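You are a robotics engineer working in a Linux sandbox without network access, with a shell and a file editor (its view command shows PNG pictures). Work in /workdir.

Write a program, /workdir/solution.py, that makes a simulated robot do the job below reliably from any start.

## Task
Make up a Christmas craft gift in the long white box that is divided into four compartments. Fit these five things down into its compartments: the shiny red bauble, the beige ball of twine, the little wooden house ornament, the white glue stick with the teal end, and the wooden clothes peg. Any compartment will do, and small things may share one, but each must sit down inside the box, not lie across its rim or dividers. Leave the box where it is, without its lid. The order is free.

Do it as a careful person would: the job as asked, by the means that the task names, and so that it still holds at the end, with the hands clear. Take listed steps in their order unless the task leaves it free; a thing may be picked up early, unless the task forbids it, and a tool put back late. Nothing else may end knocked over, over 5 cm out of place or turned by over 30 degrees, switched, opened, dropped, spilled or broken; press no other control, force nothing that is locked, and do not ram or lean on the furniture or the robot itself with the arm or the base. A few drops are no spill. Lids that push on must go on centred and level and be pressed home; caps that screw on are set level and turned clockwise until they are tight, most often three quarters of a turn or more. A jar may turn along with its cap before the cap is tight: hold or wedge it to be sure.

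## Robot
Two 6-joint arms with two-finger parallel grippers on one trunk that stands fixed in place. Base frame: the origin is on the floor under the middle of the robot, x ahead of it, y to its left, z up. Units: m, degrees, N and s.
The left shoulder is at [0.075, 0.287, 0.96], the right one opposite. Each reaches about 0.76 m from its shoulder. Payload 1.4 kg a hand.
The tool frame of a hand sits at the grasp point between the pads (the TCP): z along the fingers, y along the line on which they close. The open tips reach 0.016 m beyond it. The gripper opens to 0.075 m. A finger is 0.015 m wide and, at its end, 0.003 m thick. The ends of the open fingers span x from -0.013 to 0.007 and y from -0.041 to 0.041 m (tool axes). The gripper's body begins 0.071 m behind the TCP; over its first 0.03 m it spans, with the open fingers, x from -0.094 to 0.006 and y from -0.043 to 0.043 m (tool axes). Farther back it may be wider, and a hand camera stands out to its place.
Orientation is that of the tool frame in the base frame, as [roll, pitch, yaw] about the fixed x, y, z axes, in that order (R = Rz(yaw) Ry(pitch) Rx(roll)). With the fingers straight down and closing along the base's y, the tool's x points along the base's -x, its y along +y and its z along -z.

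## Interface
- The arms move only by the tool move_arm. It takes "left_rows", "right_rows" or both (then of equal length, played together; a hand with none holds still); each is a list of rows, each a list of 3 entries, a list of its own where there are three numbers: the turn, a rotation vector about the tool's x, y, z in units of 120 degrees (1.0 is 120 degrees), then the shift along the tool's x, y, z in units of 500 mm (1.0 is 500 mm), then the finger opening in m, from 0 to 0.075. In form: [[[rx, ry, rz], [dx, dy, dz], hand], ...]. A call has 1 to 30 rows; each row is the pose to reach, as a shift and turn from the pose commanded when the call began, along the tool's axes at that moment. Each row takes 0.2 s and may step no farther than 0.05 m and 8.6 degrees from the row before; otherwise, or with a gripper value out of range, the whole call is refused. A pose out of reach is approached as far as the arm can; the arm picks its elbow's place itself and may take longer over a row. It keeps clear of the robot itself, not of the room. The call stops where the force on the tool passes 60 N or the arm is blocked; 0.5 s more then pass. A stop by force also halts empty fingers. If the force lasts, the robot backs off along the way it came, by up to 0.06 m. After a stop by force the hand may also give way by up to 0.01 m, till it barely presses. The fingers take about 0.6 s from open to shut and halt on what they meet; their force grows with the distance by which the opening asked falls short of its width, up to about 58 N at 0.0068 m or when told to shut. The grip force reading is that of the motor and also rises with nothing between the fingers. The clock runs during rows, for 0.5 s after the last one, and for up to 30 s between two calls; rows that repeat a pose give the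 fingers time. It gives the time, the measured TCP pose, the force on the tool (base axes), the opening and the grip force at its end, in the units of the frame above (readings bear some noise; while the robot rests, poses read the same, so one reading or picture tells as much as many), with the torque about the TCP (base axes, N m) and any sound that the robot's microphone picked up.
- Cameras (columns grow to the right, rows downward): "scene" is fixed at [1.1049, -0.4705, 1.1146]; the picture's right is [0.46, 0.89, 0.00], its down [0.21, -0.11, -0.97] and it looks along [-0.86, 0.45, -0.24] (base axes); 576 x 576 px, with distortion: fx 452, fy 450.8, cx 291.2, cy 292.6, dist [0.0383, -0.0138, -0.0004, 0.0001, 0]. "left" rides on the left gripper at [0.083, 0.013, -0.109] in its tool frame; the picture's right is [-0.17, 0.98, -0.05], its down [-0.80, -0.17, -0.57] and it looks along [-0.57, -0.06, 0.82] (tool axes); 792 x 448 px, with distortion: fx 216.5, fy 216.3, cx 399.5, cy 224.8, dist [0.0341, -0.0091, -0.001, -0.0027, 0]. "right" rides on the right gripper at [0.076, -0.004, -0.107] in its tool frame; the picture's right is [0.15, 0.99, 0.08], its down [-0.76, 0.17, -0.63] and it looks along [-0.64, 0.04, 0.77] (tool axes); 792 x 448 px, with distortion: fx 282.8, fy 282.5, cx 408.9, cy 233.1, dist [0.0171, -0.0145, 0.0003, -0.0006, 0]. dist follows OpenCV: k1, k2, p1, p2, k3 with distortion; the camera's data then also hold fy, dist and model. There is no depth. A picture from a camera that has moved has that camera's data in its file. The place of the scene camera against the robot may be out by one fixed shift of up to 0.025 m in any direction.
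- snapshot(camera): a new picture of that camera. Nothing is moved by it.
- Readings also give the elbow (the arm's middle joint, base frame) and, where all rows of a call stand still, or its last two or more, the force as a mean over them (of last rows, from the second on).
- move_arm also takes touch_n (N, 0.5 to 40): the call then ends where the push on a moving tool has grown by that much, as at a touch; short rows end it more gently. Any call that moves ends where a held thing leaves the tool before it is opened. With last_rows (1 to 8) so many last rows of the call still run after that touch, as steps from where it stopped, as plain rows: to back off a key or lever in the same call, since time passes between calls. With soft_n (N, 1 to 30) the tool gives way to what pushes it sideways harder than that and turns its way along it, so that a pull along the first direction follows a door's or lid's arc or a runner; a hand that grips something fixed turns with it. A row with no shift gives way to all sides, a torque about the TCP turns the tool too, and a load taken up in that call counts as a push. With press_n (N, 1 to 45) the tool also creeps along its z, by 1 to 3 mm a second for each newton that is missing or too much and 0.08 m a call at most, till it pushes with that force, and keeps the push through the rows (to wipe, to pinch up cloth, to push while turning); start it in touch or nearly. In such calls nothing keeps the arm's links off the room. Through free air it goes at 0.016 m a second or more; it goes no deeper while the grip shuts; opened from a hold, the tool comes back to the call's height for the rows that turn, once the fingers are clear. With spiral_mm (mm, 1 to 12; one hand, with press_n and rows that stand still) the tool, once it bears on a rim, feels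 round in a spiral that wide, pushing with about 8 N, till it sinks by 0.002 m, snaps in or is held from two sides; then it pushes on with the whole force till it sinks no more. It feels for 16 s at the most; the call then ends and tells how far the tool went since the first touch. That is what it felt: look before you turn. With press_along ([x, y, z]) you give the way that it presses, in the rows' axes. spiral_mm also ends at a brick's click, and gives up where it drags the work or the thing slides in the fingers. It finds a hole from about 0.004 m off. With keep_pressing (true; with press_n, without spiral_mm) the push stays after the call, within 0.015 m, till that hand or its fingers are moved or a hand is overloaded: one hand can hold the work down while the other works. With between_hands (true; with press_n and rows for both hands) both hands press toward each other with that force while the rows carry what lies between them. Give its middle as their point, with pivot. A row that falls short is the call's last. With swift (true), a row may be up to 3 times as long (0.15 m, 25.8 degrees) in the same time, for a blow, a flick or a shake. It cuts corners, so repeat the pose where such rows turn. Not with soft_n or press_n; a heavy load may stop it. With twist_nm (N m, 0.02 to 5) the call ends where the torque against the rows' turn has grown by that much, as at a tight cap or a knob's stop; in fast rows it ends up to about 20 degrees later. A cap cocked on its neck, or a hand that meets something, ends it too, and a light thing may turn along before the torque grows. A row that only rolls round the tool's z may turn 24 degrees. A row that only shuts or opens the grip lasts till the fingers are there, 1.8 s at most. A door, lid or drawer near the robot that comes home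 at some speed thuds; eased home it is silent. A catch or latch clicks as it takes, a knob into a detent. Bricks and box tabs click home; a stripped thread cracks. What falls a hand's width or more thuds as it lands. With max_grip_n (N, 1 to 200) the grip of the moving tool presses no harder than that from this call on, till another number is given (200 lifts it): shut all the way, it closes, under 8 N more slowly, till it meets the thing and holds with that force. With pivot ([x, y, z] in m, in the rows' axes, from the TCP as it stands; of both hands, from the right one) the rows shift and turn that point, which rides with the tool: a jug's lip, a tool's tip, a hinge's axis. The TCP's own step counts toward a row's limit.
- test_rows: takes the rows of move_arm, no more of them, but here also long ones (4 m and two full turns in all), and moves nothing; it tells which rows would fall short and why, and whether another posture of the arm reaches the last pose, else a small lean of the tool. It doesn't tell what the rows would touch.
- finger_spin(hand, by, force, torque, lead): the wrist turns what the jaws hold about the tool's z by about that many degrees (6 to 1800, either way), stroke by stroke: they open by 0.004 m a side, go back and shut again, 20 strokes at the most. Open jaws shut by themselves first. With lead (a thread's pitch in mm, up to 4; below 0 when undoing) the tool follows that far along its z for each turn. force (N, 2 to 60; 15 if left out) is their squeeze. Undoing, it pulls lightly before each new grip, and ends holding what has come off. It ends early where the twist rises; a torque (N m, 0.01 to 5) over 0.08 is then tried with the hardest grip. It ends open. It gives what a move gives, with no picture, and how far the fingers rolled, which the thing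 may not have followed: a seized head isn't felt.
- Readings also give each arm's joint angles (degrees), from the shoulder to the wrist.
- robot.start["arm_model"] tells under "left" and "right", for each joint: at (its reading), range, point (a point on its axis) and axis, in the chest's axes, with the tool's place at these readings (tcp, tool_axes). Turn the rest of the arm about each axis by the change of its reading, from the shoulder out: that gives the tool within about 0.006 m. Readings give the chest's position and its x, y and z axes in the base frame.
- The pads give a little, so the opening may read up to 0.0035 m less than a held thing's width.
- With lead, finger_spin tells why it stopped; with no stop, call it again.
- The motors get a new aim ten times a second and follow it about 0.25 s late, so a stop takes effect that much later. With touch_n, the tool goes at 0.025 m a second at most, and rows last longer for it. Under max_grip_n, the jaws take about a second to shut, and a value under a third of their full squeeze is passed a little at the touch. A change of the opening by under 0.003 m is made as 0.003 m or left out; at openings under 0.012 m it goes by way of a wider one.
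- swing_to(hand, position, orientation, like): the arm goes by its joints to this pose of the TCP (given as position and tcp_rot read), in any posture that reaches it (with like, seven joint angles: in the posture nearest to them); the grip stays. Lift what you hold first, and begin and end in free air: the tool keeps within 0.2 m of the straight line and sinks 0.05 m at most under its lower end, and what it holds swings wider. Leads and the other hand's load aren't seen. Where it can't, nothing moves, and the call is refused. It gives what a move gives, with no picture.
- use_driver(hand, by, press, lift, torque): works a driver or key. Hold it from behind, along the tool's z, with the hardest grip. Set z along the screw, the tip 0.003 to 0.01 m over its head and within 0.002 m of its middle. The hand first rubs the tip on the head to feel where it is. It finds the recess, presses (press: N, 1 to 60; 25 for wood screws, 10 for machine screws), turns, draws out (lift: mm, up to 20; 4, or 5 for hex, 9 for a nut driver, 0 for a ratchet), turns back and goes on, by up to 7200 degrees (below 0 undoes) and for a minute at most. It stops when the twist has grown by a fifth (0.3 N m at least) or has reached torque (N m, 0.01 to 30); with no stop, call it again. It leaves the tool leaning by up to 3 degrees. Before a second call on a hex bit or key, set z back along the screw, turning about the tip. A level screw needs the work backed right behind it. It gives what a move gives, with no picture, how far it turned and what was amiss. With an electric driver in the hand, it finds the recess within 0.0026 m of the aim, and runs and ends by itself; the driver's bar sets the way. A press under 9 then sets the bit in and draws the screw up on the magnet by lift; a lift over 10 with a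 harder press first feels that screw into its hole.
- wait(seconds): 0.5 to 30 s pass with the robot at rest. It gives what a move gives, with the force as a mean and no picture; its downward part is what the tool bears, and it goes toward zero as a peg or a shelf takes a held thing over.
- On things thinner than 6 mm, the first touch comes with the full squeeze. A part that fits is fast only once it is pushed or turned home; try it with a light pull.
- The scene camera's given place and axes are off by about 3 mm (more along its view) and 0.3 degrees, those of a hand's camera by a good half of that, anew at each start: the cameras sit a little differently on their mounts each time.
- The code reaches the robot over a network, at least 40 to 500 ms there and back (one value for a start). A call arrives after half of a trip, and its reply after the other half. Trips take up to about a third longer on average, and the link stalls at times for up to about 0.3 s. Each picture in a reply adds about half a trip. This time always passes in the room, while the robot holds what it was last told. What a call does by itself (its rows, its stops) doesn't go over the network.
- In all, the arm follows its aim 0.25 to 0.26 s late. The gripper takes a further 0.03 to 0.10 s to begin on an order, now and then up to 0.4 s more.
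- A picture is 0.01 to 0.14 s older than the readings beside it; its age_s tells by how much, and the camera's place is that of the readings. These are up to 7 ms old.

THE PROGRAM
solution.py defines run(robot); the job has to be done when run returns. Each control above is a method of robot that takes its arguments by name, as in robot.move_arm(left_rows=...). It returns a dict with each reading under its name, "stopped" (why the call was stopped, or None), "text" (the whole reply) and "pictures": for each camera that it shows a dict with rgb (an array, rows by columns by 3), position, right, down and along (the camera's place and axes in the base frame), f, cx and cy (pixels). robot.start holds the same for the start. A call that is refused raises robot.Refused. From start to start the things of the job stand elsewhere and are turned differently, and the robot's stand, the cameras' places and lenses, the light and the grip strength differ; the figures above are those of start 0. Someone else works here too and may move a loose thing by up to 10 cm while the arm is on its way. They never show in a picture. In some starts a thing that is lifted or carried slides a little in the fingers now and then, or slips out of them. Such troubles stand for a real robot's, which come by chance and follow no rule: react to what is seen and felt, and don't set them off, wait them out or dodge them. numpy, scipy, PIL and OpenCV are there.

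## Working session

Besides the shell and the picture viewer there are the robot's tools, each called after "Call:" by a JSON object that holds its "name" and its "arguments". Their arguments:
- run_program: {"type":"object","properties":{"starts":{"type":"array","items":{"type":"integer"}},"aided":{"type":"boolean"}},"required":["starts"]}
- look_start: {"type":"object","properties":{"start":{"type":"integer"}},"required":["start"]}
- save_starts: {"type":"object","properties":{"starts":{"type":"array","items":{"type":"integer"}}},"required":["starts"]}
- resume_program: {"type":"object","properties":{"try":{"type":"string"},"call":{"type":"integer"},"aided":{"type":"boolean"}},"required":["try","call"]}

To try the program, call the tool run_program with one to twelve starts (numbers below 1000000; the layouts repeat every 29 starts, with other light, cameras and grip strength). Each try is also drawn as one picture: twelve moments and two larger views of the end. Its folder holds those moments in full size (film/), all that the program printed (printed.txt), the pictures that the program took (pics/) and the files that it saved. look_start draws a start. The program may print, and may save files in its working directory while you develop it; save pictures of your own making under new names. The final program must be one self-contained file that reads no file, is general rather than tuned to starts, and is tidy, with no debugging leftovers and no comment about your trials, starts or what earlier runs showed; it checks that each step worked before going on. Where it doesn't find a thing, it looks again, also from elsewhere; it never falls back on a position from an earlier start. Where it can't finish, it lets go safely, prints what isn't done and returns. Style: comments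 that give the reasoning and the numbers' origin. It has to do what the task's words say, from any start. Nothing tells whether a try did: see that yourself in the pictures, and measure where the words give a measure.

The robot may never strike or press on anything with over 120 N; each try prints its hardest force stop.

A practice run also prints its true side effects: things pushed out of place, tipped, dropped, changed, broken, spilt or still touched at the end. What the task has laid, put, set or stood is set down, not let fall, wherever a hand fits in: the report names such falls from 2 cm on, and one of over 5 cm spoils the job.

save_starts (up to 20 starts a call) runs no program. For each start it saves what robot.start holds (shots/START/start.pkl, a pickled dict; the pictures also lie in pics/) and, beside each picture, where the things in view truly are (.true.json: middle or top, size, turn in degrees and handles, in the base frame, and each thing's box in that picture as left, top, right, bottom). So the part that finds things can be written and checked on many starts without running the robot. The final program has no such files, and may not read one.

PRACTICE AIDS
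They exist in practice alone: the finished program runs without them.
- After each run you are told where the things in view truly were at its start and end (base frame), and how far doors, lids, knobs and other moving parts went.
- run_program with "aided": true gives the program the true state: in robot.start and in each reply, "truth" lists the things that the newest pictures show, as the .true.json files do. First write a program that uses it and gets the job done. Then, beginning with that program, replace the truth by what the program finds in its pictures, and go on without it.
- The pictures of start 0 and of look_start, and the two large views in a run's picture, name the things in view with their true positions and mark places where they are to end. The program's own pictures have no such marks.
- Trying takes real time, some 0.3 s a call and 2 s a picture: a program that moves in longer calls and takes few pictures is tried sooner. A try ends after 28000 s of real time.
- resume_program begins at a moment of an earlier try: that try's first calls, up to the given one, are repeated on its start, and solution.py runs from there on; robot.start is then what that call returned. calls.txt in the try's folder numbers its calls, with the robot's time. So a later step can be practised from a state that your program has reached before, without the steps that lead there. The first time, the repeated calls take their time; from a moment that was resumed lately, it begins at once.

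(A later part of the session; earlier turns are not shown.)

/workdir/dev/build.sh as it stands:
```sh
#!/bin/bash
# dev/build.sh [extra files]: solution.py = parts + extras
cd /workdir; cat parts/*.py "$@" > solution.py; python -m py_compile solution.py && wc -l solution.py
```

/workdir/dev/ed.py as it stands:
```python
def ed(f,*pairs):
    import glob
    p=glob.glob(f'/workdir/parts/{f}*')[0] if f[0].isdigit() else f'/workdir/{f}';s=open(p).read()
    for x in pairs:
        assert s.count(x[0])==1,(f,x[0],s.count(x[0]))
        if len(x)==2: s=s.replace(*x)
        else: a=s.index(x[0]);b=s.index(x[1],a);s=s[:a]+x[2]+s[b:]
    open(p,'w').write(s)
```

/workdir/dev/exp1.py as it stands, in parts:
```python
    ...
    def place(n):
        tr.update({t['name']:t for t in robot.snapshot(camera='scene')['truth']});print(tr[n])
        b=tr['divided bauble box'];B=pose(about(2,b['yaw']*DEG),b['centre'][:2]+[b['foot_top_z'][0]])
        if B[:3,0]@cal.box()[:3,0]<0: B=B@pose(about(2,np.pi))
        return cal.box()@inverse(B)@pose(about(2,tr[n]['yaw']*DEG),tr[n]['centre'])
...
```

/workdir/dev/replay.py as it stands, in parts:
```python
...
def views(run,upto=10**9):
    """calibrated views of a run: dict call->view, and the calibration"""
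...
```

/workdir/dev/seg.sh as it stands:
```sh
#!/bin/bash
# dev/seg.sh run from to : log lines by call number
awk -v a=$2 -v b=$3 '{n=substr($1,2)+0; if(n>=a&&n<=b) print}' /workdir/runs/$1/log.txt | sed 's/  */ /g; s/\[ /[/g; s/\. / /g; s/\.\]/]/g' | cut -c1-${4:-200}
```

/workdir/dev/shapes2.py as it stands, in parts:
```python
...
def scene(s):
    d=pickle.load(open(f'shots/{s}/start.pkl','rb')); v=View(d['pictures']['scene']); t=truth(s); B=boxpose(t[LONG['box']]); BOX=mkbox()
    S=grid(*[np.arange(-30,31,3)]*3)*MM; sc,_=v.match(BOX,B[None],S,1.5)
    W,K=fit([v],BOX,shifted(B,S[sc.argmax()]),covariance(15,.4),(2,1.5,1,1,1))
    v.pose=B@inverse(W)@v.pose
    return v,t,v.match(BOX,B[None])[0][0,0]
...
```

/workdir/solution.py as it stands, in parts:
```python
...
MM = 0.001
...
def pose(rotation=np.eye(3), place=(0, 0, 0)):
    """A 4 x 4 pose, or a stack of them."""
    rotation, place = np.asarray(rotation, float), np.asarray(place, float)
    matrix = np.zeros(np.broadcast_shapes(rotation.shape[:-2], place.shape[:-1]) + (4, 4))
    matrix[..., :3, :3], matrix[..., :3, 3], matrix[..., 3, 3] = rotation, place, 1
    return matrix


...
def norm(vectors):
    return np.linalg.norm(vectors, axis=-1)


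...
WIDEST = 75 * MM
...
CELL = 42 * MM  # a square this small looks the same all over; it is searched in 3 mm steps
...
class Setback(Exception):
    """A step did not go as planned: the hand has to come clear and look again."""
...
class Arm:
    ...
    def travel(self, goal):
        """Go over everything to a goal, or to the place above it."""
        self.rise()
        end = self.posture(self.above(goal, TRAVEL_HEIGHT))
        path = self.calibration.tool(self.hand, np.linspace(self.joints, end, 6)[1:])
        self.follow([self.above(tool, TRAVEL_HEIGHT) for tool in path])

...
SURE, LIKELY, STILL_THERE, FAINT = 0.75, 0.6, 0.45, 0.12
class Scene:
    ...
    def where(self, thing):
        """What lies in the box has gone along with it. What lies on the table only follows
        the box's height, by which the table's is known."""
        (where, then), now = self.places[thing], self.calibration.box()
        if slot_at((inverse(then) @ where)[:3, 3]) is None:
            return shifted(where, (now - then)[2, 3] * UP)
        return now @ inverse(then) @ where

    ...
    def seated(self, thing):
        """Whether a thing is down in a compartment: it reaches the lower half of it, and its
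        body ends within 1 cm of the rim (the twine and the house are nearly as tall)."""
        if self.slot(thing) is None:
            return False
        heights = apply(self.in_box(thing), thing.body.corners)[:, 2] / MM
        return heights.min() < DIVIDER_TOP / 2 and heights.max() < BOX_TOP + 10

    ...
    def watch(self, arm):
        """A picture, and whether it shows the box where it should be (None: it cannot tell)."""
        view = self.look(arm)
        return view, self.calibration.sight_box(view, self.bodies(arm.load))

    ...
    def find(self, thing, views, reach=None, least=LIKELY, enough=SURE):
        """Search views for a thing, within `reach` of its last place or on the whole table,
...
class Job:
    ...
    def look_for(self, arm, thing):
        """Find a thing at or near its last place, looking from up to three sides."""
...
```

View /tmp/m.png

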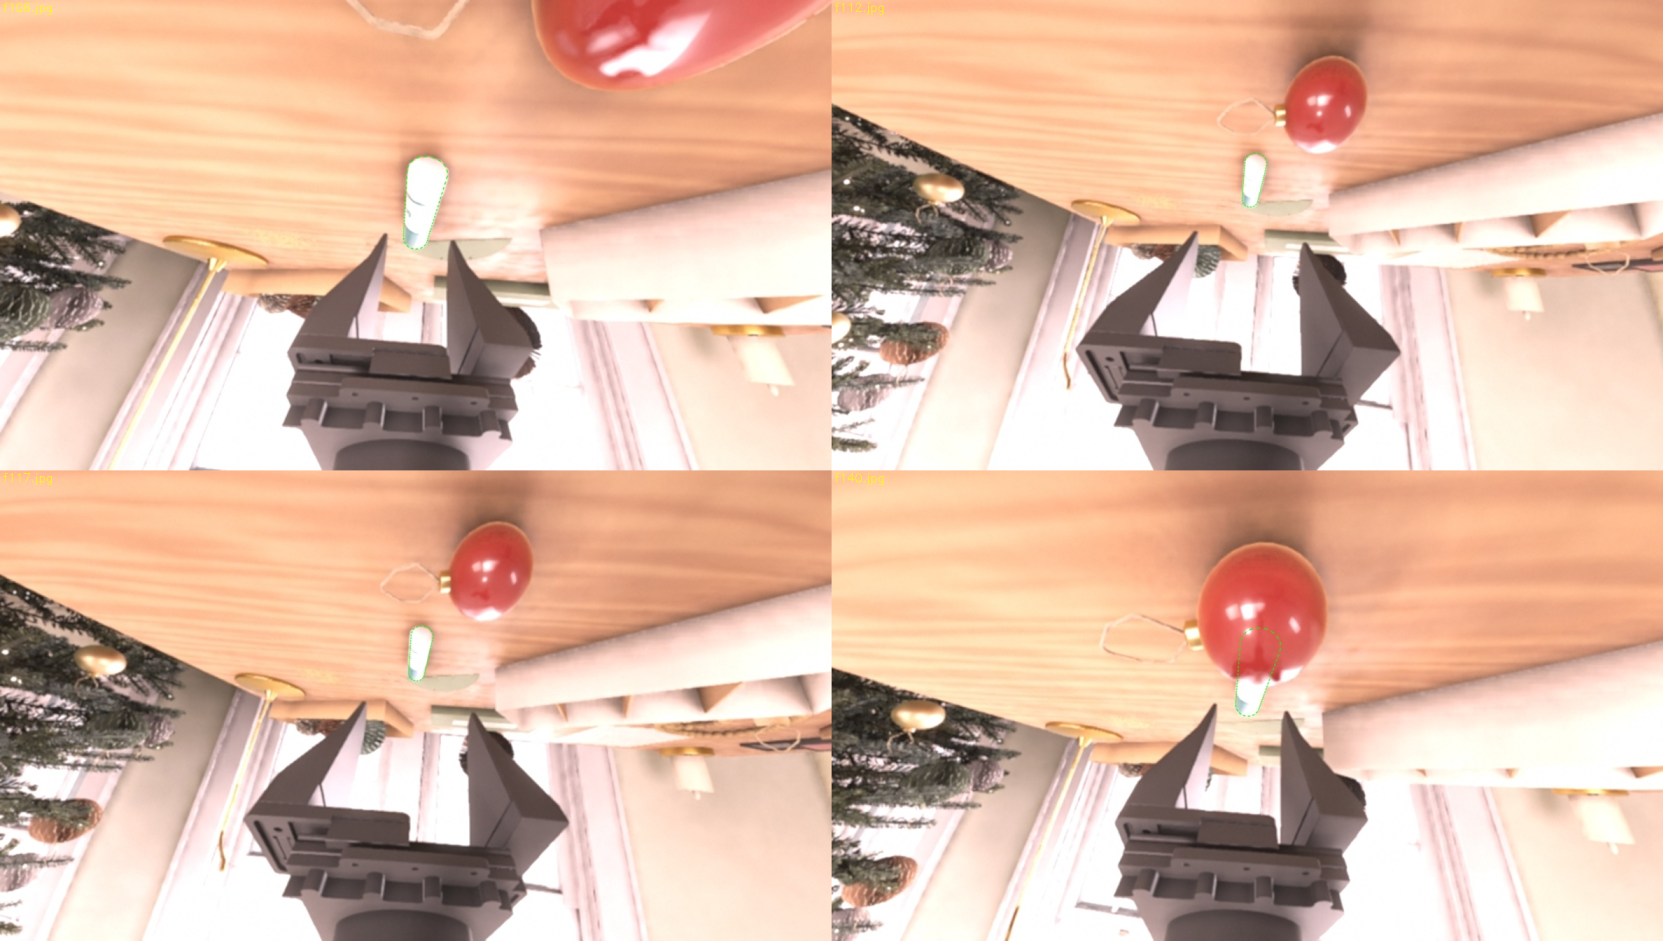

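```bash
cd /workdir/dev && python - <<'E'
from ed import ed
ed('80',
('''    def look_for(self, arm, thing):
        """Find a thing at or near its last place, looking from up to three sides."""''',
'''    def look_for(self, arm, thing, just_set=False):
        """Find a thing at or near its last place, looking from up to three sides. Where it
        has just been set down, the compartment's walls may leave only a part of it to see."""'''),
('''        return self.scene.find(thing, views, 4 * CELL) > LIKELY
''','''        return (self.scene.find(thing, views, 4 * CELL) > LIKELY
                or just_set and any(self.scene.confirm(thing, [view]) for view in views))
'''),
('''        return best


# ---''','''        return best

    def confirm(self, thing, views):
        """Whether views show a thing about where it is expected; they then correct its place."""
        return self.find(thing, views, NEARBY, STILL_THERE) > STILL_THERE


# ---'''),
('''SURE, LIKELY, STILL_THERE, FAINT = 0.75, 0.6, 0.45, 0.12
''','''SURE, LIKELY, STILL_THERE, FAINT = 0.75, 0.6, 0.45, 0.12
NEARBY = 20 * MM  # two sights of a thing that has not moved differ by 10 mm at the most
'''),
('''        thing, views = planner.thing, []
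        arm.opening = WIDEST''','''            planner.where = self.scene.where(thing)
            way = planner.revise''',
'''        thing, views, poor_sight = planner.thing, [], False
        arm.opening = WIDEST
        arm.travel(way.pick @ pose(place=(0, 0, -0.14)))
        for looks in range(5):
            view = self.scene.watch(arm)[0]
            if self.scene.confirm(thing, [view]):
                views.append(view)
                self.scene.confirm(thing, views)  # all of them together place it best
            elif not poor_sight:
                # It has been moved, or glare or a neighbour spoils the view from this side.
                poor_sight = (self.look_for(arm, thing)
                              and norm((self.scene.where(thing) - planner.where)[:3, 3]) < NEARBY)
                if not poor_sight:
                    raise Setback("it is not where it was")
'''),
('''way.pick[2, 3])) and len(views) > 1:''','''way.pick[2, 3])) and looks:'''),
('''        if not self.look_for(arm, thing):
            # What''','''        if not self.look_for(arm, thing, just_set=self.scene.seated(thing)):
            # What'''),
)
E
cd .. && dev/build.sh dev/trace.py && cp solution.py dev/sol016.py && sed -n '/def take/,/def line_up/p' solution.py && timeout 500 python dev/smoke.py 015_start17 8 | tail -5
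```

```text
1911 solution.py
    def take(self, arm, planner, way):
        """Close in on a thing, looking at each stage, and grip it."""
        thing, views, poor_sight = planner.thing, [], False
        arm.opening = WIDEST
        arm.travel(way.pick @ pose(place=(0, 0, -0.14)))
        for looks in range(5):
            view = self.scene.watch(arm)[0]
            if self.scene.confirm(thing, [view]):
                views.append(view)
                self.scene.confirm(thing, views)  # all of them together place it best
            elif not poor_sight:
                # It has been moved, or glare or a neighbour spoils the view from this side.
                poor_sight = (self.look_for(arm, thing)
                              and norm((self.scene.where(thing) - planner.where)[:3, 3]) < NEARBY)
                if not poor_sight:
                    raise Setback("it is not where it was")
            planner.where = self.scene.where(thing)
            way = planner.revise(arm.hand, way)
            arm.opening = way.opening
            top = apply(planner.where, thing.shape.corners)[:, 2].max()
            if arm.reach(drawn_back(way.pick, top + 30 * MM - way.pick[2, 3])) and looks:
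                break
        arm.lower(way.pick)
        short = arm.miss(way.pick)[0]
        if norm(short) > 5 * MM:
            raise Setback("the fingers did not get down beside it")
        arm.grip(0, max_grip_n=thing.force)
        width = np.ptp(apply(way.grasp, thing.body.corners)[:, 1])
        if not -8 * MM < arm.gap - width < 5 * MM:  # the pads give by up to 3.5 mm
            arm.grip(way.opening)
            raise Setback("the fingers did not shut on it as they should")
        arm.load, arm.grasp = thing, shifted(way.grasp, short @ way.pick[:3, :3] * (1, 0, 1))
        return way

    def line_up(self, arm, planner, way, aside):
  File "/workdir/dev/smoke.py", line 14, in snapshot
    if s.n>LIM: raise KeyError('end')
                ^^^^^^^^^^^^^^^^^^^^^
KeyError: 'end'
```

Call:
{"name": "run_program", "arguments": {"starts": [17,23,24,26,27,28], "aided": true}}

```text
start 17: the program ran to its end; ended at 452 s after 267 calls; force stops 0; side effects: none; picture: runs/016_start17/film.png
truly, at the start (base frame, m): boxed bauble middle [0.47, -0.275, 0.795], turned -89.0 degrees; divided bauble box middle [0.607, -0.046, 0.796], turned 128.0 degrees; ball of twine middle [0.451, 0.174, 0.793], turned -170.0 degrees; wooden house ornament middle [0.635, 0.148, 0.81], turned 91.0 degrees; glue stick middle [0.604, -0.305, 0.775], turned -96.0 degrees; clothes peg middle [0.414, -0.122, 0.769], turned -32.0 degrees
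truly, at the end (base frame, m): boxed bauble middle [0.66, -0.122, 0.793], turned -61.0 degrees; divided bauble box middle [0.605, -0.047, 0.796], turned 128.0 degrees; ball of twine middle [0.592, -0.015, 0.797], turned -143.0 degrees; wooden house ornament middle [0.55, 0.052, 0.814], turned 70.0 degrees; glue stick middle [0.627, -0.08, 0.78], turned -54.0 degrees; clothes peg middle [0.543, 0.022, 0.773], turned 34.0 degrees
truly, parts that move: left table drawer slides from 0 (shut) to 320 (open) mm: 0 at the start, 0 to 0 on the way, 0 at the end; right table drawer slides from 0 (shut) to 320 (open) mm: 0 at the start, 0 to 0 on the way, 0 at the end; green fold-out ornament cover turns from 0 (shut) to 355 (open) degrees: -0 at the start, -0 to -0 on the way, -0 at the end; brown fold-out ornament cover turns from 0 (shut) to 355 (open) degrees: 354.6 at the start, 354.6 to 354.6 on the way, 354.6 at the end
The glue stick: it slipped out of the fingers.
All five things sit in the box's compartments.

start 23: the program ran to its end; ended at 378 s after 220 calls; force stops 0; side effects: none; picture: runs/016_start23/film.png
truly, at the start (base frame, m): boxed bauble middle [0.473, -0.219, 0.8], turned -87.0 degrees; divided bauble box middle [0.593, -0.023, 0.801], turned 31.0 degrees; ball of twine middle [0.386, 0.258, 0.798], turned 106.0 degrees; wooden house ornament middle [0.717, 0.207, 0.815], turned -148.0 degrees; glue stick middle [0.621, -0.227, 0.781], turned -95.0 degrees; clothes peg middle [0.406, -0.116, 0.773], turned -84.0 degrees
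truly, at the end (base frame, m): boxed bauble middle [0.562, -0.042, 0.796], turned 25.0 degrees; divided bauble box middle [0.595, -0.023, 0.801], turned 31.0 degrees; ball of twine middle [0.619, 0.0, 0.802], turned 61.0 degrees; wooden house ornament middle [0.682, 0.036, 0.819], turned 161.0 degrees; glue stick middle [0.509, -0.076, 0.785], turned -140.0 degrees; clothes peg middle [0.576, -0.016, 0.777], turned 130.0 degrees
truly, parts that move: left table drawer slides from 0 (shut) to 320 (open) mm: 0 at the start, 0 to 0 on the way, 0 at the end; right table drawer slides from 0 (shut) to 320 (open) mm: 0 at the start, 0 to 0 on the way, 0 at the end; green fold-out ornament cover turns from 0 (shut) to 355 (open) degrees: -0 at the start, -0 to -0 on the way, -0 at the end; brown fold-out ornament cover turns from 0 (shut) to 355 (open) degrees: 354.7 at the start, 354.7 to 354.7 on the way, 354.7 at the end
All five things sit in the box's compartments.

start 24: the program ran to its end; ended at 389 s after 222 calls; force stops 0; side effects: none; picture: runs/016_start24/film.png
truly, at the start (base frame, m): boxed bauble middle [0.469, -0.148, 0.791], turned -86.0 degrees; divided bauble box middle [0.611, 0.111, 0.793], turned 28.0 degrees; ball of twine middle [0.438, 0.409, 0.79], turned -8.0 degrees; wooden house ornament middle [0.489, 0.287, 0.806], turned -151.0 degrees; glue stick middle [0.616, -0.165, 0.772], turned -91.0 degrees; clothes peg middle [0.415, -0.043, 0.765], turned 157.0 degrees
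truly, at the end (base frame, m): boxed bauble middle [0.59, 0.09, 0.787], turned 43.0 degrees; divided bauble box middle [0.616, 0.109, 0.793], turned 26.0 degrees; ball of twine middle [0.654, 0.107, 0.794], turned -60.0 degrees; wooden house ornament middle [0.702, 0.162, 0.81], turned -135.0 degrees; glue stick middle [0.545, 0.069, 0.776], turned 27.0 degrees; clothes peg middle [0.507, 0.071, 0.769], turned 111.0 degrees
truly, parts that move: left table drawer slides from 0 (shut) to 320 (open) mm: 0 at the start, 0 to 0 on the way, 0 at the end; green fold-out ornament cover turns from 0 (shut) to 355 (open) degrees: -0 at the start, -0 to -0 on the way, -0 at the end; right table drawer slides from 0 (shut) to 320 (open) mm: 0 at the start, 0 to 0 on the way, 0 at the end; brown fold-out ornament cover turns from 0 (shut) to 355 (open) degrees: 354.7 at the start, 354.7 to 354.7 on the way, 354.7 at the end
All five things sit in the box's compartments.

start 26: the program ran to its end; ended at 418 s after 222 calls; force stops 0; side effects: none; picture: runs/016_start26/film.png
truly, at the start (base frame, m): boxed bauble middle [0.455, -0.202, 0.801], turned -90.0 degrees; divided bauble box middle [0.551, 0.057, 0.802], turned 22.0 degrees; ball of twine middle [0.524, 0.292, 0.799], turned -12.0 degrees; wooden house ornament middle [0.615, 0.24, 0.815], turned 97.0 degrees; glue stick middle [0.594, -0.22, 0.781], turned -90.0 degrees; clothes peg middle [0.414, -0.096, 0.774], turned -169.0 degrees
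truly, at the end (base frame, m): boxed bauble middle [0.528, 0.044, 0.793], turned 176.0 degrees; divided bauble box middle [0.555, 0.058, 0.802], turned 22.0 degrees; ball of twine middle [0.654, 0.082, 0.803], turned -6.0 degrees; wooden house ornament middle [0.59, 0.071, 0.819], turned 141.0 degrees; glue stick middle [0.462, 0.025, 0.795], turned 17.0 degrees; clothes peg middle [0.468, 0.007, 0.778], turned -71.0 degrees
truly, parts that move: left table drawer slides from 0 (shut) to 320 (open) mm: 0 at the start, 0 to 0 on the way, 0 at the end; right table drawer slides from 0 (shut) to 320 (open) mm: 0 at the start, 0 to 0 on the way, 0 at the end; green fold-out ornament cover turns from 0 (shut) to 355 (open) degrees: -0 at the start, -0 to -0 on the way, -0 at the end
All five things sit in the box's compartments.

start 27: the program ran to its end; ended at 418 s after 225 calls; force stops 0; side effects: none; picture: runs/016_start27/film.png
truly, at the start (base frame, m): boxed bauble middle [0.453, -0.259, 0.793], turned -95.0 degrees; divided bauble box middle [0.553, -0.03, 0.794], turned -63.0 degrees; ball of twine middle [0.446, 0.229, 0.791], turned 144.0 degrees; wooden house ornament middle [0.599, 0.251, 0.807], turned 157.0 degrees; glue stick middle [0.579, -0.289, 0.773], turned -105.0 degrees; clothes peg middle [0.385, -0.192, 0.766], turned 54.0 degrees
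truly, at the end (base frame, m): boxed bauble middle [0.566, -0.056, 0.789], turned -49.0 degrees; divided bauble box middle [0.55, -0.026, 0.794], turned -63.0 degrees; ball of twine middle [0.501, 0.062, 0.795], turned 97.0 degrees; wooden house ornament middle [0.528, -0.002, 0.811], turned 55.0 degrees; glue stick middle [0.592, -0.125, 0.778], turned -67.0 degrees; clothes peg middle [0.596, -0.07, 0.77], turned 27.0 degrees
truly, parts that move: left table drawer slides from 0 (shut) to 320 (open) mm: 0 at the start, 0 to 0 on the way, 0 at the end; right table drawer slides from 0 (shut) to 320 (open) mm: 0 at the start, 0 to 0 on the way, 0 at the end; green fold-out ornament cover turns from 0 (shut) to 355 (open) degrees: -0 at the start, -0 to -0 on the way, -0 at the end; brown fold-out ornament cover turns from 0 (shut) to 355 (open) degrees: 354.7 at the start, 354.7 to 354.7 on the way, 354.7 at the end
All five things sit in the box's compartments.

start 28: the program ran to its end; ended at 372 s after 220 calls; force stops 0; side effects: none; picture: runs/016_start28/film.png
truly, at the start (base frame, m): boxed bauble middle [0.511, -0.179, 0.793], turned -83.0 degrees; divided bauble box middle [0.549, 0.035, 0.795], turned -84.0 degrees; ball of twine middle [0.38, 0.368, 0.791], turned -177.0 degrees; wooden house ornament middle [0.651, 0.2, 0.808], turned 1.0 degrees; glue stick middle [0.652, -0.188, 0.774], turned -100.0 degrees; clothes peg middle [0.427, -0.194, 0.767], turned -76.0 degrees
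truly, at the end (base frame, m): boxed bauble middle [0.567, -0.001, 0.786], turned 71.0 degrees; divided bauble box middle [0.55, 0.037, 0.795], turned -83.0 degrees; ball of twine middle [0.539, 0.138, 0.795], turned 56.0 degrees; wooden house ornament middle [0.526, 0.059, 0.812], turned 8.0 degrees; glue stick middle [0.563, -0.073, 0.778], turned 101.0 degrees; clothes peg middle [0.53, 0.014, 0.771], turned 4.0 degrees
truly, parts that move: left table drawer slides from 0 (shut) to 320 (open) mm: 0 at the start, 0 to 0 on the way, 0 at the end; green fold-out ornament cover turns from 0 (shut) to 355 (open) degrees: -0 at the start, -0 to -0 on the way, -0 at the end; right table drawer slides from 0 (shut) to 320 (open) mm: 0 at the start, 0 to 0 on the way, 0 at the end
All five things sit in the box's compartments.
```

```bash
cd /workdir && cat runs/016_start26/printed.txt | head; ls runs/016_start26 | grep -v jpg; grep -h -E "PRINT|END|ODD" runs/016_*/log.txt | cut -c1-250; grep -n -E "find|PRINT|PLAN|revise|held|grip" runs/016_start26/log.txt | cut -c1-220 | sed -n 1,60p
```

```text
All five things sit in the box's compartments.
aims.pkl
calls.txt
film
film.png
log.txt
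pics
printed.txt
rec.pkl
solution.py
[71 160s] ODD {'stopped': 'stopped in row 12 (right hand): the held thing left the tool; the commanded pose is now the measured one', 'heard': 'thud', 'stopped in row 12 (right hand)': 'the held thing left the tool; the commanded pose is now the meas
[71 160s] PRINT The glue stick: it slipped out of the fingers.
[267 452s] PRINT All five things sit in the box's compartments.
[267 452s] END real 736s cpu 165s pics 36
[220 378s] PRINT All five things sit in the box's compartments.
[220 378s] END real 655s cpu 153s pics 34
[222 389s] PRINT All five things sit in the box's compartments.
[222 389s] END real 657s cpu 147s pics 30
[174 342s] ODD {'heard': 'thud'}
[222 418s] PRINT All five things sit in the box's compartments.
[222 418s] END real 681s cpu 149s pics 30
[225 418s] PRINT All five things sit in the box's compartments.
[225 418s] END real 677s cpu 159s pics 31
[220 372s] PRINT All five things sit in the box's compartments.
[220 372s] END real 648s cpu 147s pics 33
16:[8 12s]  find_box True 7s
31:[17 36s]  find red bauble [8, 6, 4, 2, 17, 15, 13, 11] () -> 1.02 [-176.7 -182.2   25.2] rpy[  -0.  -10. -113.] ERR [ 0.4  1.  -2.8] 14s
32:[17 36s]  find glue stick [8, 6, 4, 2, 17, 15, 13, 11] () -> 1.25 [ -65.1 -270.9   11.2] rpy[ -0.   0. -22.] ERR [-1.2  2.  -0.6] 5s
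33:[17 36s]  find ball of twine [8, 6, 4, 2, 17, 15, 13, 11] () -> 1.64 [ 61.9 228.8  29.4] rpy[  0.  -0. -20.] ERR [-1.1  0.8 -0.3] 3s
34:[17 36s]  find wooden house [8, 6, 4, 2, 17, 15, 13, 11] () -> 0.86 [125.9 144.3  28.1] rpy[ 0.  0. 45.] ERR [-0.8 -0.3  0.8] 18s
35:[17 36s]  find clothes peg [8, 6, 4, 2, 17, 15, 13, 11] () -> 0.95 [-185.8  -89.4    4. ] rpy[  0.   0. 169.] ERR [-1.5  1.2 -0.8] 11s
36:[17 36s] PLAN 7.8 R0 risk 0.8 pick tilt 13 cant  -0 lean  13 sk[1. 0.] grasp [-8.6  0.  17.2] place tilt 12 cant  -5 lean  11 spot [-93.5   7.4  12.3] rpy[  5.  -2. -92.] room 17 3
37:[17 36s] PLAN 7.8 R1 risk 1.6 pick tilt 32 cant  -0 lean  32 sk[-0.  0.] grasp [-7.7  0.  13.3] place tilt 24 cant -15 lean  19 spot [-25.8   5.   24.9] rpy[-15.  13.  94.] room 9 -0
38:[17 36s] PLAN 7.8 L0 risk 3.1 pick tilt 44 cant  -2 lean  44 sk[0. 0.] grasp [-2.5  0.  10.9] place tilt  8 cant   5 lean   7 spot [-98.1  25.   46.8] rpy[-26.  18. -90.] room 3 -0
39:[17 36s] PLAN 7.8 L3 risk 1.2 pick tilt 24 cant   0 lean  24 sk[-2. -0.] grasp [-4.4 -0.   4.7] place tilt 38 cant -18 lean  34 spot [100.5 -19.7  40.1] rpy[-16. -12. -21.] room 1 3
40:[17 36s] PLAN 7.8 L2 risk 0.3 pick tilt 29 cant  -0 lean  29 sk[-0.  0.] grasp [-5.2 -4.6  2.1] place tilt 31 cant  -4 lean  30 spot [ 39.3 -11.3  34.8] rpy[-2.  4. 87.] room 13 9
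44:[19 68s]  find clothes peg [19] (0.02, 0.45) -> 1.08 [-184.6  -89.5    4. ] rpy[  0.   0. 168.] ERR [-0.2  1.1 -0.8] 0s
45:[19 68s]  find clothes peg [19] (0.02, 0.45) -> 1.09 [-184.1  -89.7    4. ] rpy[  0.   0. 168.] ERR [ 0.2  0.9 -0.8] 0s
46:[19 68s]  revise 2s R0 risk 0.9 pick tilt 12 cant   0 lean  12 sk[ 0. -0.] grasp [-10.2   0.   16.9] place tilt 11 cant  -5 lean   9 spot [-93.  -16.6  10.3] rpy[  5.  -2. -92.] room 8 2
56:[26 78s]  find clothes peg [26] (0.02, 0.45) -> 1.12 [-185.   -89.3    4. ] rpy[  0.   0. 168.] ERR [-0.7  1.3 -0.8] 0s
57:[26 78s]  find clothes peg [19, 26] (0.02, 0.45) -> 1.10 [-185.5  -89.1    4. ] rpy[  0.   0. 169.] ERR [-1.1  1.5 -0.8] 0s
58:[26 78s]  revise 0s R0 risk 0.9 pick tilt 12 cant   0 lean  12 sk[ 0. -0.] grasp [-10.2   0.   16.9] place tilt 11 cant  -5 lean   9 spot [-93.  -16.6  10.3] rpy[  5.  -2. -92.] room 8 2
65:[31 86s]   grip 0.0 gap 11.8 16.8 at [-200.7  -86.9   16.2]
73:[36 95s]   held clothes peg [-92.1 -18.7  83.8] rpy[  5.  -2. -92.] ERR [-0.2 -1.9 -3. ] ray [ 0.3  7.1 -7. ]
74:[36 95s]  revise 0s R0 risk 0.4 pick tilt 12 cant   0 lean  12 sk[ 0. -0.] grasp [-10.9   0.   17.5] place tilt 11 cant  -5 lean   9 spot [-93.  -16.6  10.3] rpy[  5.  -2. -92.] room 8 3
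88:[48 109s]   grip 19.8 gap 20.0 0.0 at [-96.4 -29.8  22.6]
89:[49 111s]   grip 16.7 gap 16.6 0.0 at [-96.6 -29.9  22.5]
95:[53 118s]  find clothes peg [53] (0.042, 0.75) -> 0.92 [-96.4 -16.1   8. ] rpy[  0.   0. -94.] ERR [ 0.3 -1.2 -0.8] 0s
96:[53 118s] PLAN 5.6 R0 risk 2.3 pick tilt 15 cant   3 lean  15 sk[0. 0.] grasp [-6.   0.   9.3] place tilt  8 cant  -4 lean   7 spot [-96.7   0.9  29.9] rpy[-7.  7. 89.] room 12 1
97:[53 118s] PLAN 5.6 L1 risk 2.1 pick tilt 48 cant -19 lean  45 sk[-0. -0.] grasp [-2.9  0.   9.5] place tilt 12 cant   1 lean  12 spot [-34.8  16.5  38.8] rpy[-17.  25. -83.] room 4 1
98:[53 118s] PLAN 5.6 L3 risk 0.9 pick tilt 33 cant   0 lean  33 sk[-0. -0.] grasp [-3.9  0.   6.5] place tilt 38 cant -15 lean  36 spot [100.9 -17.1  39.5] rpy[-12.  -9. -35.] room 2 5
99:[53 118s] PLAN 5.6 L2 risk 0.2 pick tilt 28 cant  -0 lean  28 sk[ 0. -0.] grasp [-5.2 -4.6  2.1] place tilt 30 cant  -3 lean  30 spot [40.  -2.  34.4] rpy[-2.  3. 89.] room 13 9
103:[55 134s]  find glue stick [55] (0.02, 0.45) -> 1.29 [ -65.4 -270.2   11.1] rpy[  0.   0. -22.] ERR [-1.5  2.8 -0.7] 0s
104:[55 134s]  find glue stick [55] (0.02, 0.45) -> 1.29 [ -65.4 -270.2   11.1] rpy[  0.   0. -22.] ERR [-1.5  2.8 -0.7] 0s
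105:[55 134s]  revise 0s R0 risk 2.3 pick tilt 15 cant   3 lean  15 sk[0. 0.] grasp [-6.   0.   9.3] place tilt  8 cant  -4 lean   7 spot [-96.7   0.9  29.9] rpy[-7.  7. 89.] room 12 1
115:[62 144s]  find glue stick [62] (0.02, 0.45) -> 1.22 [ -64.7 -270.1   10.8] rpy[ -0.   0. -22.] ERR [-0.8  2.8 -1. ] 0s
116:[62 144s]  find glue stick [55, 62] (0.02, 0.45) -> 1.25 [ -64.7 -270.2   10.7] rpy[ -0.   0. -22.] ERR [-0.8  2.8 -1.1] 0s
117:[62 144s]  revise 0s R0 risk 2.4 pick tilt 15 cant   3 lean  15 sk[0. 0.] grasp [-6.   0.   9.3] place tilt  8 cant  -4 lean   7 spot [-96.7   0.9  29.9] rpy[-7.  7. 89.] room 12 1
127:[70 155s]   grip 0.0 gap 24.1 17.0 at [ -72.9 -266.    17. ]
136:[75 165s]   held glue stick [-96.3   1.9 100.8] rpy[-7.  8. 89.] ERR [-0.2 -0.3 -1. ] ray [-0.   6.9 -7.2]
137:[75 165s]  revise 0s R0 risk 2.0 pick tilt 15 cant   3 lean  14 sk[0. 0.] grasp [-7.2 -0.1  8. ] place tilt  8 cant  -3 lean   7 spot [-96.7   0.9  29.9] rpy[-7.  7. 89.] room 12 1
151:[87 179s]   grip 32.1 gap 32.2 0.1 at [-95.9  -7.2  37.8]
152:[88 180s]   grip 28.9 gap 29.2 0.1 at [-96.   -7.1  37.8]
158:[92 187s]  find glue stick [92] (0.042, 0.75) -> 1.14 [-97.6   3.3  23.5] rpy[ 0.  0. 89.] ERR [ 0.1 -0.5 -2.3] 0s
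159:[92 187s]  find clothes peg [92] (0.021, 0.75) -> 0.02 [-96.4 -16.1   8. ] rpy[  0.   0. -94.] ERR [ 2.5 -1.1 -0.8] 1s
163:[94 192s]  find clothes peg [94] (0.126, 0.75) -> 0.17 [-96.4 -16.1   8. ] rpy[  0.   0. -94.] ERR [ 2.5 -1.1 -0.8] 3s
164:[94 192s] PLAN 3.0 L1 risk 1.9 pick tilt 48 cant -18 lean  45 sk[-0. -0.] grasp [-3.  -0.   9.4] place tilt 11 cant   1 lean  11 spot [-34.8  16.8  38.5] rpy[-16.  25. -82.] room 4 1
165:[94 192s] PLAN 3.0 L3 risk 0.8 pick tilt 32 cant   0 lean  32 sk[ 0. -0.] grasp [-4.5 -0.   4.4] place tilt 37 cant -14 lean  35 spot [100.8 -18.   37.5] rpy[-12.  -8. -35.] room 2 4
166:[94 192s] PLAN 3.0 L2 risk 0.2 pick tilt 28 cant  -0 lean  28 sk[-0. -0.] grasp [-5.4 -4.6  1.3] place tilt 30 cant  -3 lean  30 spot [39.2 -1.8 34.3] rpy[-2.  3. 89.] room 14 8
171:[97 214s]  find red bauble [97] (0.02, 0.45) -> 1.05 [-174.7 -188.5   23.4] rpy[  -3.  -11. -112.] ERR [ 3.  -5.5 -3.9] 2s
172:[97 214s]  find red bauble [97] (0.02, 0.45) -> 1.05 [-173.9 -192.3   22.4] rpy[   1.  -10. -112.] ERR [ 3.6 -9.3 -5.3] 2s
173:[97 214s]  revise 2s L1 risk 2.1 pick tilt 47 cant -16 lean  45 sk[-0. -0.] grasp [-2.9 -0.   9.6] place tilt 11 cant   2 lean  11 spot [-34.8  18.4  37.9] rpy[-16.  25. -83.] room 4 -0
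183:[104 228s]  find red bauble [104] (0.02, 0.45) -> 0.91 [-175.3 -186.3   25. ] rpy[   1.  -10. -113.] ERR [ 2.  -3.1 -2.6] 2s
184:[104 228s]  find red bauble [97, 104] (0.02, 0.45) -> 0.97 [-175.2 -186.6   24.8] rpy[   0.  -10. -113.] ERR [ 2.1 -3.5 -2.9] 4s
185:[104 228s]  revise 0s L1 risk 2.1 pick tilt 47 cant -16 lean  45 sk[-0. -0.] grasp [-2.9 -0.   9.6] place tilt 12 cant   3 lean  11 spot [-34.8  18.5  38. ] rpy[-16.  25. -84.] room 4 -1
196:[113 247s]   grip 0.0 gap 54.0 15.9 at [-179.3 -177.7   27.2]
208:[121 258s]   held red bauble [-35.4  17.8 119.6] rpy[-15.  23. -84.] ERR [ 0.8  0.1 -1.1] ray [ 6.3 -4.1 -6.6]
209:[121 258s]  revise 1s L1 risk 1.5 pick tilt 47 cant -16 lean  45 sk[ 0. -7.] grasp [-6.2 -0.3  7.7] place tilt 10 cant   1 lean   9 spot [-33.6  17.5  38.8] rpy[-19.  25. -83.] room 5 -1
223:[133 274s]   grip 62.0 gap 61.8 0.1 at [-40.4  20.3  43. ]
224:[134 275s]   grip 58.5 gap 58.8 0.1 at [-40.4  20.5  43. ]
230:[138 282s]  find red bauble [138] (0.042, 0.75) -> 0.86 [-38.6  18.4  31.3] rpy[ 48. -48. 126.] ERR [-12.1  33.8  25.8] 2s
231:[138 282s] PLAN 1.0 L3 risk 0.8 pick tilt 30 cant  -0 lean  30 sk[0. 0.] grasp [-4.4  0.   4.7] place tilt 36 cant -16 lean  32 spot [100.8 -17.4  37.8] rpy[-16.  -4. -14.] room 3 5
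232:[138 282s] PLAN 1.0 L2 risk 0.2 pick tilt 28 cant  -0 lean  28 sk[ 0. -0.] grasp [-5.3 -4.6  1.7] place tilt 29 cant  -3 lean  29 spot [39.  -2.4 34.4] rpy[-1.  3. 89.] room 14 8
236:[140 294s]  find ball of twine [140] (0.02, 0.45) -> 1.55 [ 61.3 229.6  29.2] rpy[  0.   0. -23.] ERR [-1.1  0.3 -0.5] 0s
237:[140 294s]  find ball of twine [140] (0.02, 0.45) -> 1.58 [ 61.3 229.6  29.2] rpy[  0.   0. -23.] ERR [-1.1  0.3 -0.5] 0s
```

View /workdir/runs/016_start26/film.png

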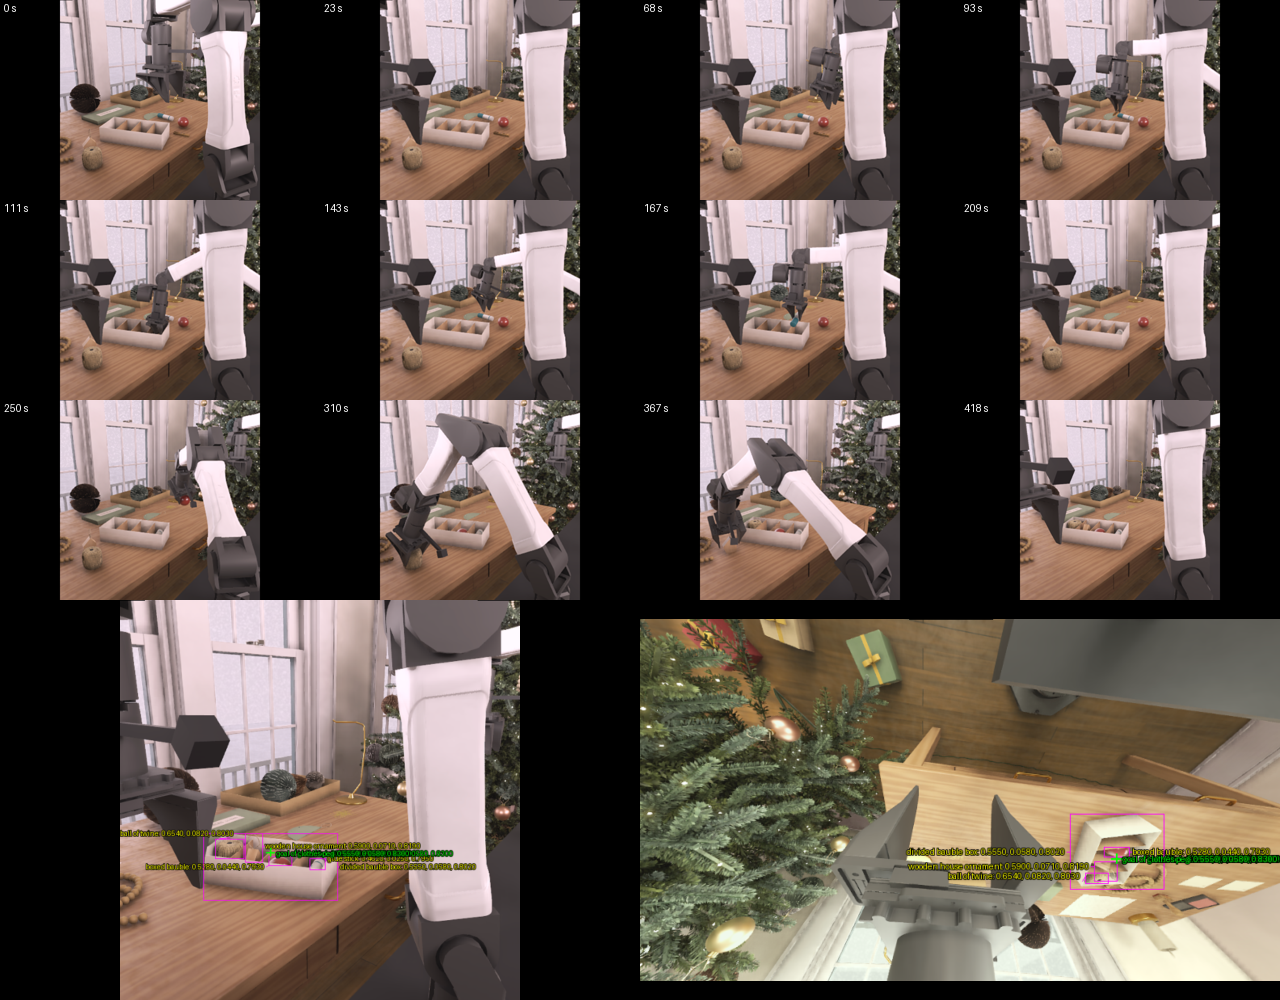

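```bash
cd /workdir && dev/seg.sh 016_start26 155 182 200; echo; dev/seg.sh 016_start17 64 80 200
```

```text
[155 316s] mv l at [90.5 -15.3 143.9] err [-3.9 0.7 -6.4] F [-14.5, 5.1, -3.4] gap 61.1 trim [0.8 -0.1 0 ] j3 32
[156 317s] mv l at [88.3 -14 127.2] err [-4.1 1.7 -3 ] F [5.2, -1.2, 1.5] gap 61.1 trim [0.8 -0.1 0 ] j3 34
[157 318s] mv l at [90 -14.6 107.4] err [-4.4 1.4 -9.2] F [8.4, -3.5, 0.4] gap 61.1 trim [2.6 -0.1 1.9] j3 35
[157 318s] lower (0.022,) miss [4.7 0.3 9.3]
[158 319s] mv l at [93.9 -16.4 115.7] err [-0.5 -0.5 -0.8] F [-9.7, 4.3, -2.0] gap 61.1 trim [4.5 0 7.5] j3 28
[159 319s] pic 159 left tilt 37 cant -17 lean 34
[159 319s] in hand pic 159 1.59 seen 1.00 moved [-0.4 0 -0.4] [-0.3 0.7 0.3]
[159 319s] box in pic 159 True 0.49 seen 0.24 [546.1 49.2 772.7] 21.0
[159 319s] held ball of twine [99.5 -19.3 116.1] rpy[-16 -5 -15] ERR [-0.3 0.5 0.4] ray [8.9 -3.6 -3 ]
[159 319s] revise 0s L3 risk 0.7 pick tilt 31 cant -0 lean 31 sk[0 0] grasp [-5.3 0 4.1] place tilt 36 cant -16 lean 33 spot [100.8 -17.4 37.8] rpy[-16 -4 -15] room 3 4
[160 321s] mv l at [92.9 -15.5 111.7] err [-1.2 0.7 -4.1] F [3.4, -2.4, 0.7] gap 61.1 trim [4.6 0.3 7.5] j3 29
[160 321s] lower (0.022,) miss [1.4 -0.2 4.2]
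[161 322s] mv l at [93.1 -13.4 109.3] err [-1 2.7 -6.6] F [5.2, -2.3, -1.5] gap 61.1 trim [5.2 0.2 8 ] j3 34
[162 323s] mv l at [94.9 -15.4 112.5] err [0.8 0.7 -3.3] F [-0.6, 0.8, -0.8] gap 61.1 trim [6 -0.6 8 ] j3 32
[163 324s] mv l at [96.1 -16.7 98.7] err [1.2 -1.1 -3.3] F [-9.6, 3.9, -1.3] gap 61.1 trim [5.9 -1 8 ] j3 30
[164 325s] mv l at [94.1 -15.5 88.3] err [-0.6 0.1 -3 ] F [-7.4, 2.9, -1.7] gap 61.1 trim [5.2 -0.7 8 ] j3 29
[165 326s] mv l at [94.8 -15.3 79.3] err [0.2 0.4 -1.5] F [10.5, -4.1, 0.2] gap 61.1 trim [5.5 -0.7 8 ] j3 31
[166 327s] mv l at [93.1 -14.8 65.1] err [-1.4 1.1 -5.1] F [-12.2, 4.3, -1.3] gap 61.1 trim [5.5 -0.9 8 ] j3 34
[167 328s] mv l at [95.2 -15.6 60 ] err [0.9 0.3 0.4] F [6.8, -2.6, 1.0] gap 61.1 trim [6.2 -1.1 8 ] j3 34
[168 329s] mv l at [94.8 -16.5 50.5] err [0.5 -0.5 1.6] F [2.1, -0.3, 1.2] gap 61.1 trim [5.9 -1.4 7.7] j3 37
[169 330s] mv l at [95.7 -15.3 37.2] err [1.5 0.8 -1.1] F [6.2, -2.8, -0.4] gap 61.1 trim [5.6 -1.3 6.7] j3 37
[169 330s] lower () miss [-1.1 -1.4 1.1]
[170 332s] grip 69.1 gap 68.8 0.3 at [96 -17.4 35.5]
[171 334s] grip 65.5 gap 66.2 6.1 at [95.7 -16.8 35.3]
[172 335s] mv l at [97 -7.9 76.5] err [-0.7 -3.6 -3.8] F [13.6, -5.6, -3.2] gap 66.2 trim [5.2 -1.8 7.4] j3 28
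[173 338s] mv l at [95.9 -7.3 136.8] err [-1.1 0.5 -4.9] F [-4.7, 2.0, -2.0] gap 66.2 trim [5.2 -1.8 7.4] j3 30
[174 342s] ODD {'heard': 'thud'}
[174 342s] mv l at [16.2 9 162 ] err [4.7 -5.3 11.2] F [1.3, -0.7, 0.7] gap 75.1 trim [5.2 -1.8 7.4] j3 30
[175 342s] pic 175 left tilt 22 cant 19 lean 12
[175 342s] box in pic 175 True 0.49 seen 0.78 [548.1 49 772.7] 21.2
[175 342s] find ball of twine [175] (0.042, 0.75) -> 1.32 [100.4 -14.1 33.9] rpy[-0 0 -16] ERR [-0.4 0.7 0.2] 0s
[175 342s] PLAN 0.2 L2 risk 0.2 pick tilt 29 cant -0 lean 29 sk[0 -0] grasp [-5.3 -4.6 1.6] place tilt 29 cant -4 lean 29 spot [38.5 -3.4 34.4] rpy[-0 4 88] room 15 8
[176 348s] mv l at [82.3 198 155.9] err [5.3 -2.5 6.4] F [9.1, -1.1, 1.5] gap 75.1 trim [5.2 -1.8 7.4] j3 71
[177 348s] pic 177 left tilt 29 cant 0 lean 29
[177 348s] box in pic 177 True 0.55 seen 0.75 [547.9 49 772.6] 21.2
[177 348s] find wooden house [177] (0.02, 0.45) -> 0.90 [123.1 143.9 28.2] rpy[0 0 47] ERR [0.4 -1.2 0.9] 0s
[177 348s] find wooden house [177] (0.02, 0.45) -> 0.91 [123.1 143.9 28.3] rpy[0 0 47] ERR [0.3 -1.2 1 ] 0s
[177 348s] revise 0s L2 risk 0.3 pick tilt 29 cant -0 lean 29 sk[0 -0] grasp [-5.3 -4.6 1.6] place tilt 29 cant -4 lean 29 spot [38.6 -3.4 34.4] rpy[-0 4 90] room 15 7
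[178 351s] mv l at [127 146.3 140.3] err [4.8 -4.6 8.2] F [-2.6, 0.9, 1.2] gap 68.1 trim [5.2 -1.8 7.4] j3 41
[179 352s] mv l at [125.4 147.5 127.4] err [3.1 -3.5 4.1] F [10.1, 0.0, 2.5] gap 68.1 trim [5.2 -1.8 7.4] j3 45
[180 354s] mv l at [123.6 149.3 125.7] err [1.4 -1.6 2.4] F [13.4, -0.7, 1.9] gap 68.1 trim [3.5 -1 4.8] j3 48
[180 354s] lower (0.022,) miss [-1.9 1 -2.4]
[181 355s] mv l at [123.7 149.2 124.3] err [1.4 -1.8 1 ] F [8.2, -0.1, 0.5] gap 68.1 trim [2.7 -0.6 3.4] j3 48
[182 356s] mv l at [122.5 150.2 123.9] err [0.2 -0.7 0.6] F [8.2, -1.5, 1.0] gap 68.1 trim [2 -0.2 3.4] j3 49

[64 149s] pic 64 right tilt 26 cant -0 lean 26
[64 149s] box in pic 64 True 0.43 seen 0.42 [601.7 -40.6 767.9] -51.7
[64 149s] find glue stick [64] (0.02, 0.45) -> 0.81 [203.3 -159.6 11.2] rpy[0 0 46] ERR [0.4 1.4 -0.6] 0s
[64 149s] find glue stick [58, 64] (0.02, 0.45) -> 1.03 [203.3 -159.5 11.1] rpy[0 0 46] ERR [0.4 1.5 -0.7] 0s
[64 149s] revise 0s R2 risk 1.8 pick tilt 26 cant 0 lean 26 sk[-0 -0] grasp [-14.5 0 15.3] place tilt 26 cant -5 lean 25 spot [39.4 -7.2 26.7] rpy[-5 0 86] room 6 0
[65 150s] mv r at [189.5 -174.1 52.6] err [-0.2 -0.3 -0.9] F [-6.4, -0.2, 1.3] gap 45.1 trim [-0.1 -0.1 -0.3] j3 73
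[65 150s] lower (0.022,) miss [0.4 -0 0.9]
[66 151s] mv r at [190.5 -172.6 45.6] err [1 1.5 1.5] F [0.7, 1.0, 2.4] gap 45.1 trim [0 -0.1 0.3] j3 73
[67 152s] mv r at [189.2 -174.7 34.5] err [-0.4 -0.8 -1 ] F [0.4, 0.5, 1.6] gap 45.1 trim [-0.7 -0.1 -0.7] j3 74
[68 153s] mv r at [189 -174.4 26.8] err [-0.6 -0.5 -0.3] F [5.0, 0.6, 0.8] gap 45.1 trim [-0.3 -0.1 -0 ] j3 75
[69 154s] mv r at [189.4 -174.7 19.6] err [-0.3 -0.9 1.1] F [4.2, 0.2, 1.0] gap 45.1 trim [-0 -0.1 0.2] j3 76
[69 154s] lower () miss [0.9 0.4 -1.1]
[70 156s] grip 0.0 gap 24.1 16.5 at [189.1 -175.1 17 ]
[71 160s] ODD {'stopped': 'stopped in row 12 (right hand): the held thing left the tool; the commanded pose is now the measured one', 'heard': 'thud', 'stopped in row 12 (right hand)': 'the held thing
[71 160s] PRINT The glue stick: it slipped out of the fingers.
[72 162s] grip 8.0 gap 8.1 0.0 at [188 -175.9 130.3]
[73 163s] grip 4.8 gap 5.9 0.1 at [187.9 -175.9 130.4]
[74 164s] mv r at [188.9 -177 173.8] err [1 -1.1 -1.6] F [-10.9, 1.5, -2.4] gap 5.9 trim [0.3 0 -0.5] j3 51
[75 166s] mv r at [191.5 -156.9 144.1] err [-0.7 -2.9 -4.3] F [-11.6, 0.0, -1.5] gap 75.1 trim [0.3 0 -0.5] j3 45
[76 166s] pic 76 right tilt 24 cant 7 lean 23
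[76 166s] box in pic 76 True 0.49 seen 0.50 [601.9 -40.7 768.1] -51.7
[76 166s] find glue stick [76] (0.042, 0.75) -> 1.12 [192 -173.2 11.6] rpy[-0 0 47] ERR [-0.2 -0.1 -1.2] 0s
[76 166s] PLAN 5.8 R2 risk 1.7 pick tilt 25 cant -0 lean 25 sk[-0 -0] grasp [-16.5 0 16.1] place tilt 25 cant -5 lean 25 spot [39.4 -6.4 26.2] rpy[-5 0 86] room 6 0
[76 166s] PLAN 5.8 R3 risk 2.6 pick tilt 16 cant 16 lean 1 sk[-0 0] grasp [-3.3 -0 8.4] place tilt 49 cant 16 lean 47 spot [102.4 20.4 41.8] rpy[40 18 -102] room 4 -2
[76 166s] PLAN 5.8 L1 risk 0.6 pick tilt 32 cant -0 lean 32 sk[-0 0] grasp [-4.3 0 5.2] place tilt 33 cant 7 lean 33 spot [-33.5 6.3 35.6] rpy[2 -7 73] room 2 4
[76 166s] PLAN 5.8 L0 risk 0.9 pick tilt 28 cant -0 lean 28 sk[0 -0] grasp [-4.3 -4.6 4.9] place tilt 20 cant -0 lean 20 spot [-109.4 7.7 35.6] rpy[8 0 90] room 9 2
[77 182s] mv r at [137.4 -232.9 141.7] err [1 -0.6 -4.2] F [7.5, 0.6, 1.5] gap 75.1 trim [0.3 0 -0.5] j3 88
[78 182s] pic 78 right tilt 25 cant 0 lean 25
[78 182s] box in pic 78 True 0.49 seen 0.81 [601.9 -40.6 768.1] -51.6
[78 182s] find glue stick [78] (0.02, 0.45) -> 0.99 [191.7 -173.1 12.1] rpy[0 0 47] ERR [-0.5 -0 -0.7] 0s
[78 182s] find glue stick [78] (0.02, 0.45) -> 0.99 [191.7 -173.1 12.1] rpy[0 0 47] ERR [-0.6 -0.1 -0.7] 0s
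[78 182s] revise 0s R2 risk 1.7 pick tilt 25 cant 0 lean 25 sk[-0 -0] grasp [-16.5 0 16.1] place tilt 25 cant -5 lean 25 spot [39.5 -6.4 26.2] rpy[-5 0 86] room 6 0
[79 184s] mv r at [176 -189.9 130 ] err [-0.9 -0.9 -2.2] F [-12.5, 0.8, -2.3] gap 51.8 trim [0.3 0 -0.5] j3 69
[80 185s] mv r at [174.4 -192 110.1] err [-1.8 -2.4 -1.1] F [1.6, 1.4, 2.6] gap 45.1 trim [0.3 0 -0.5] j3 74
```

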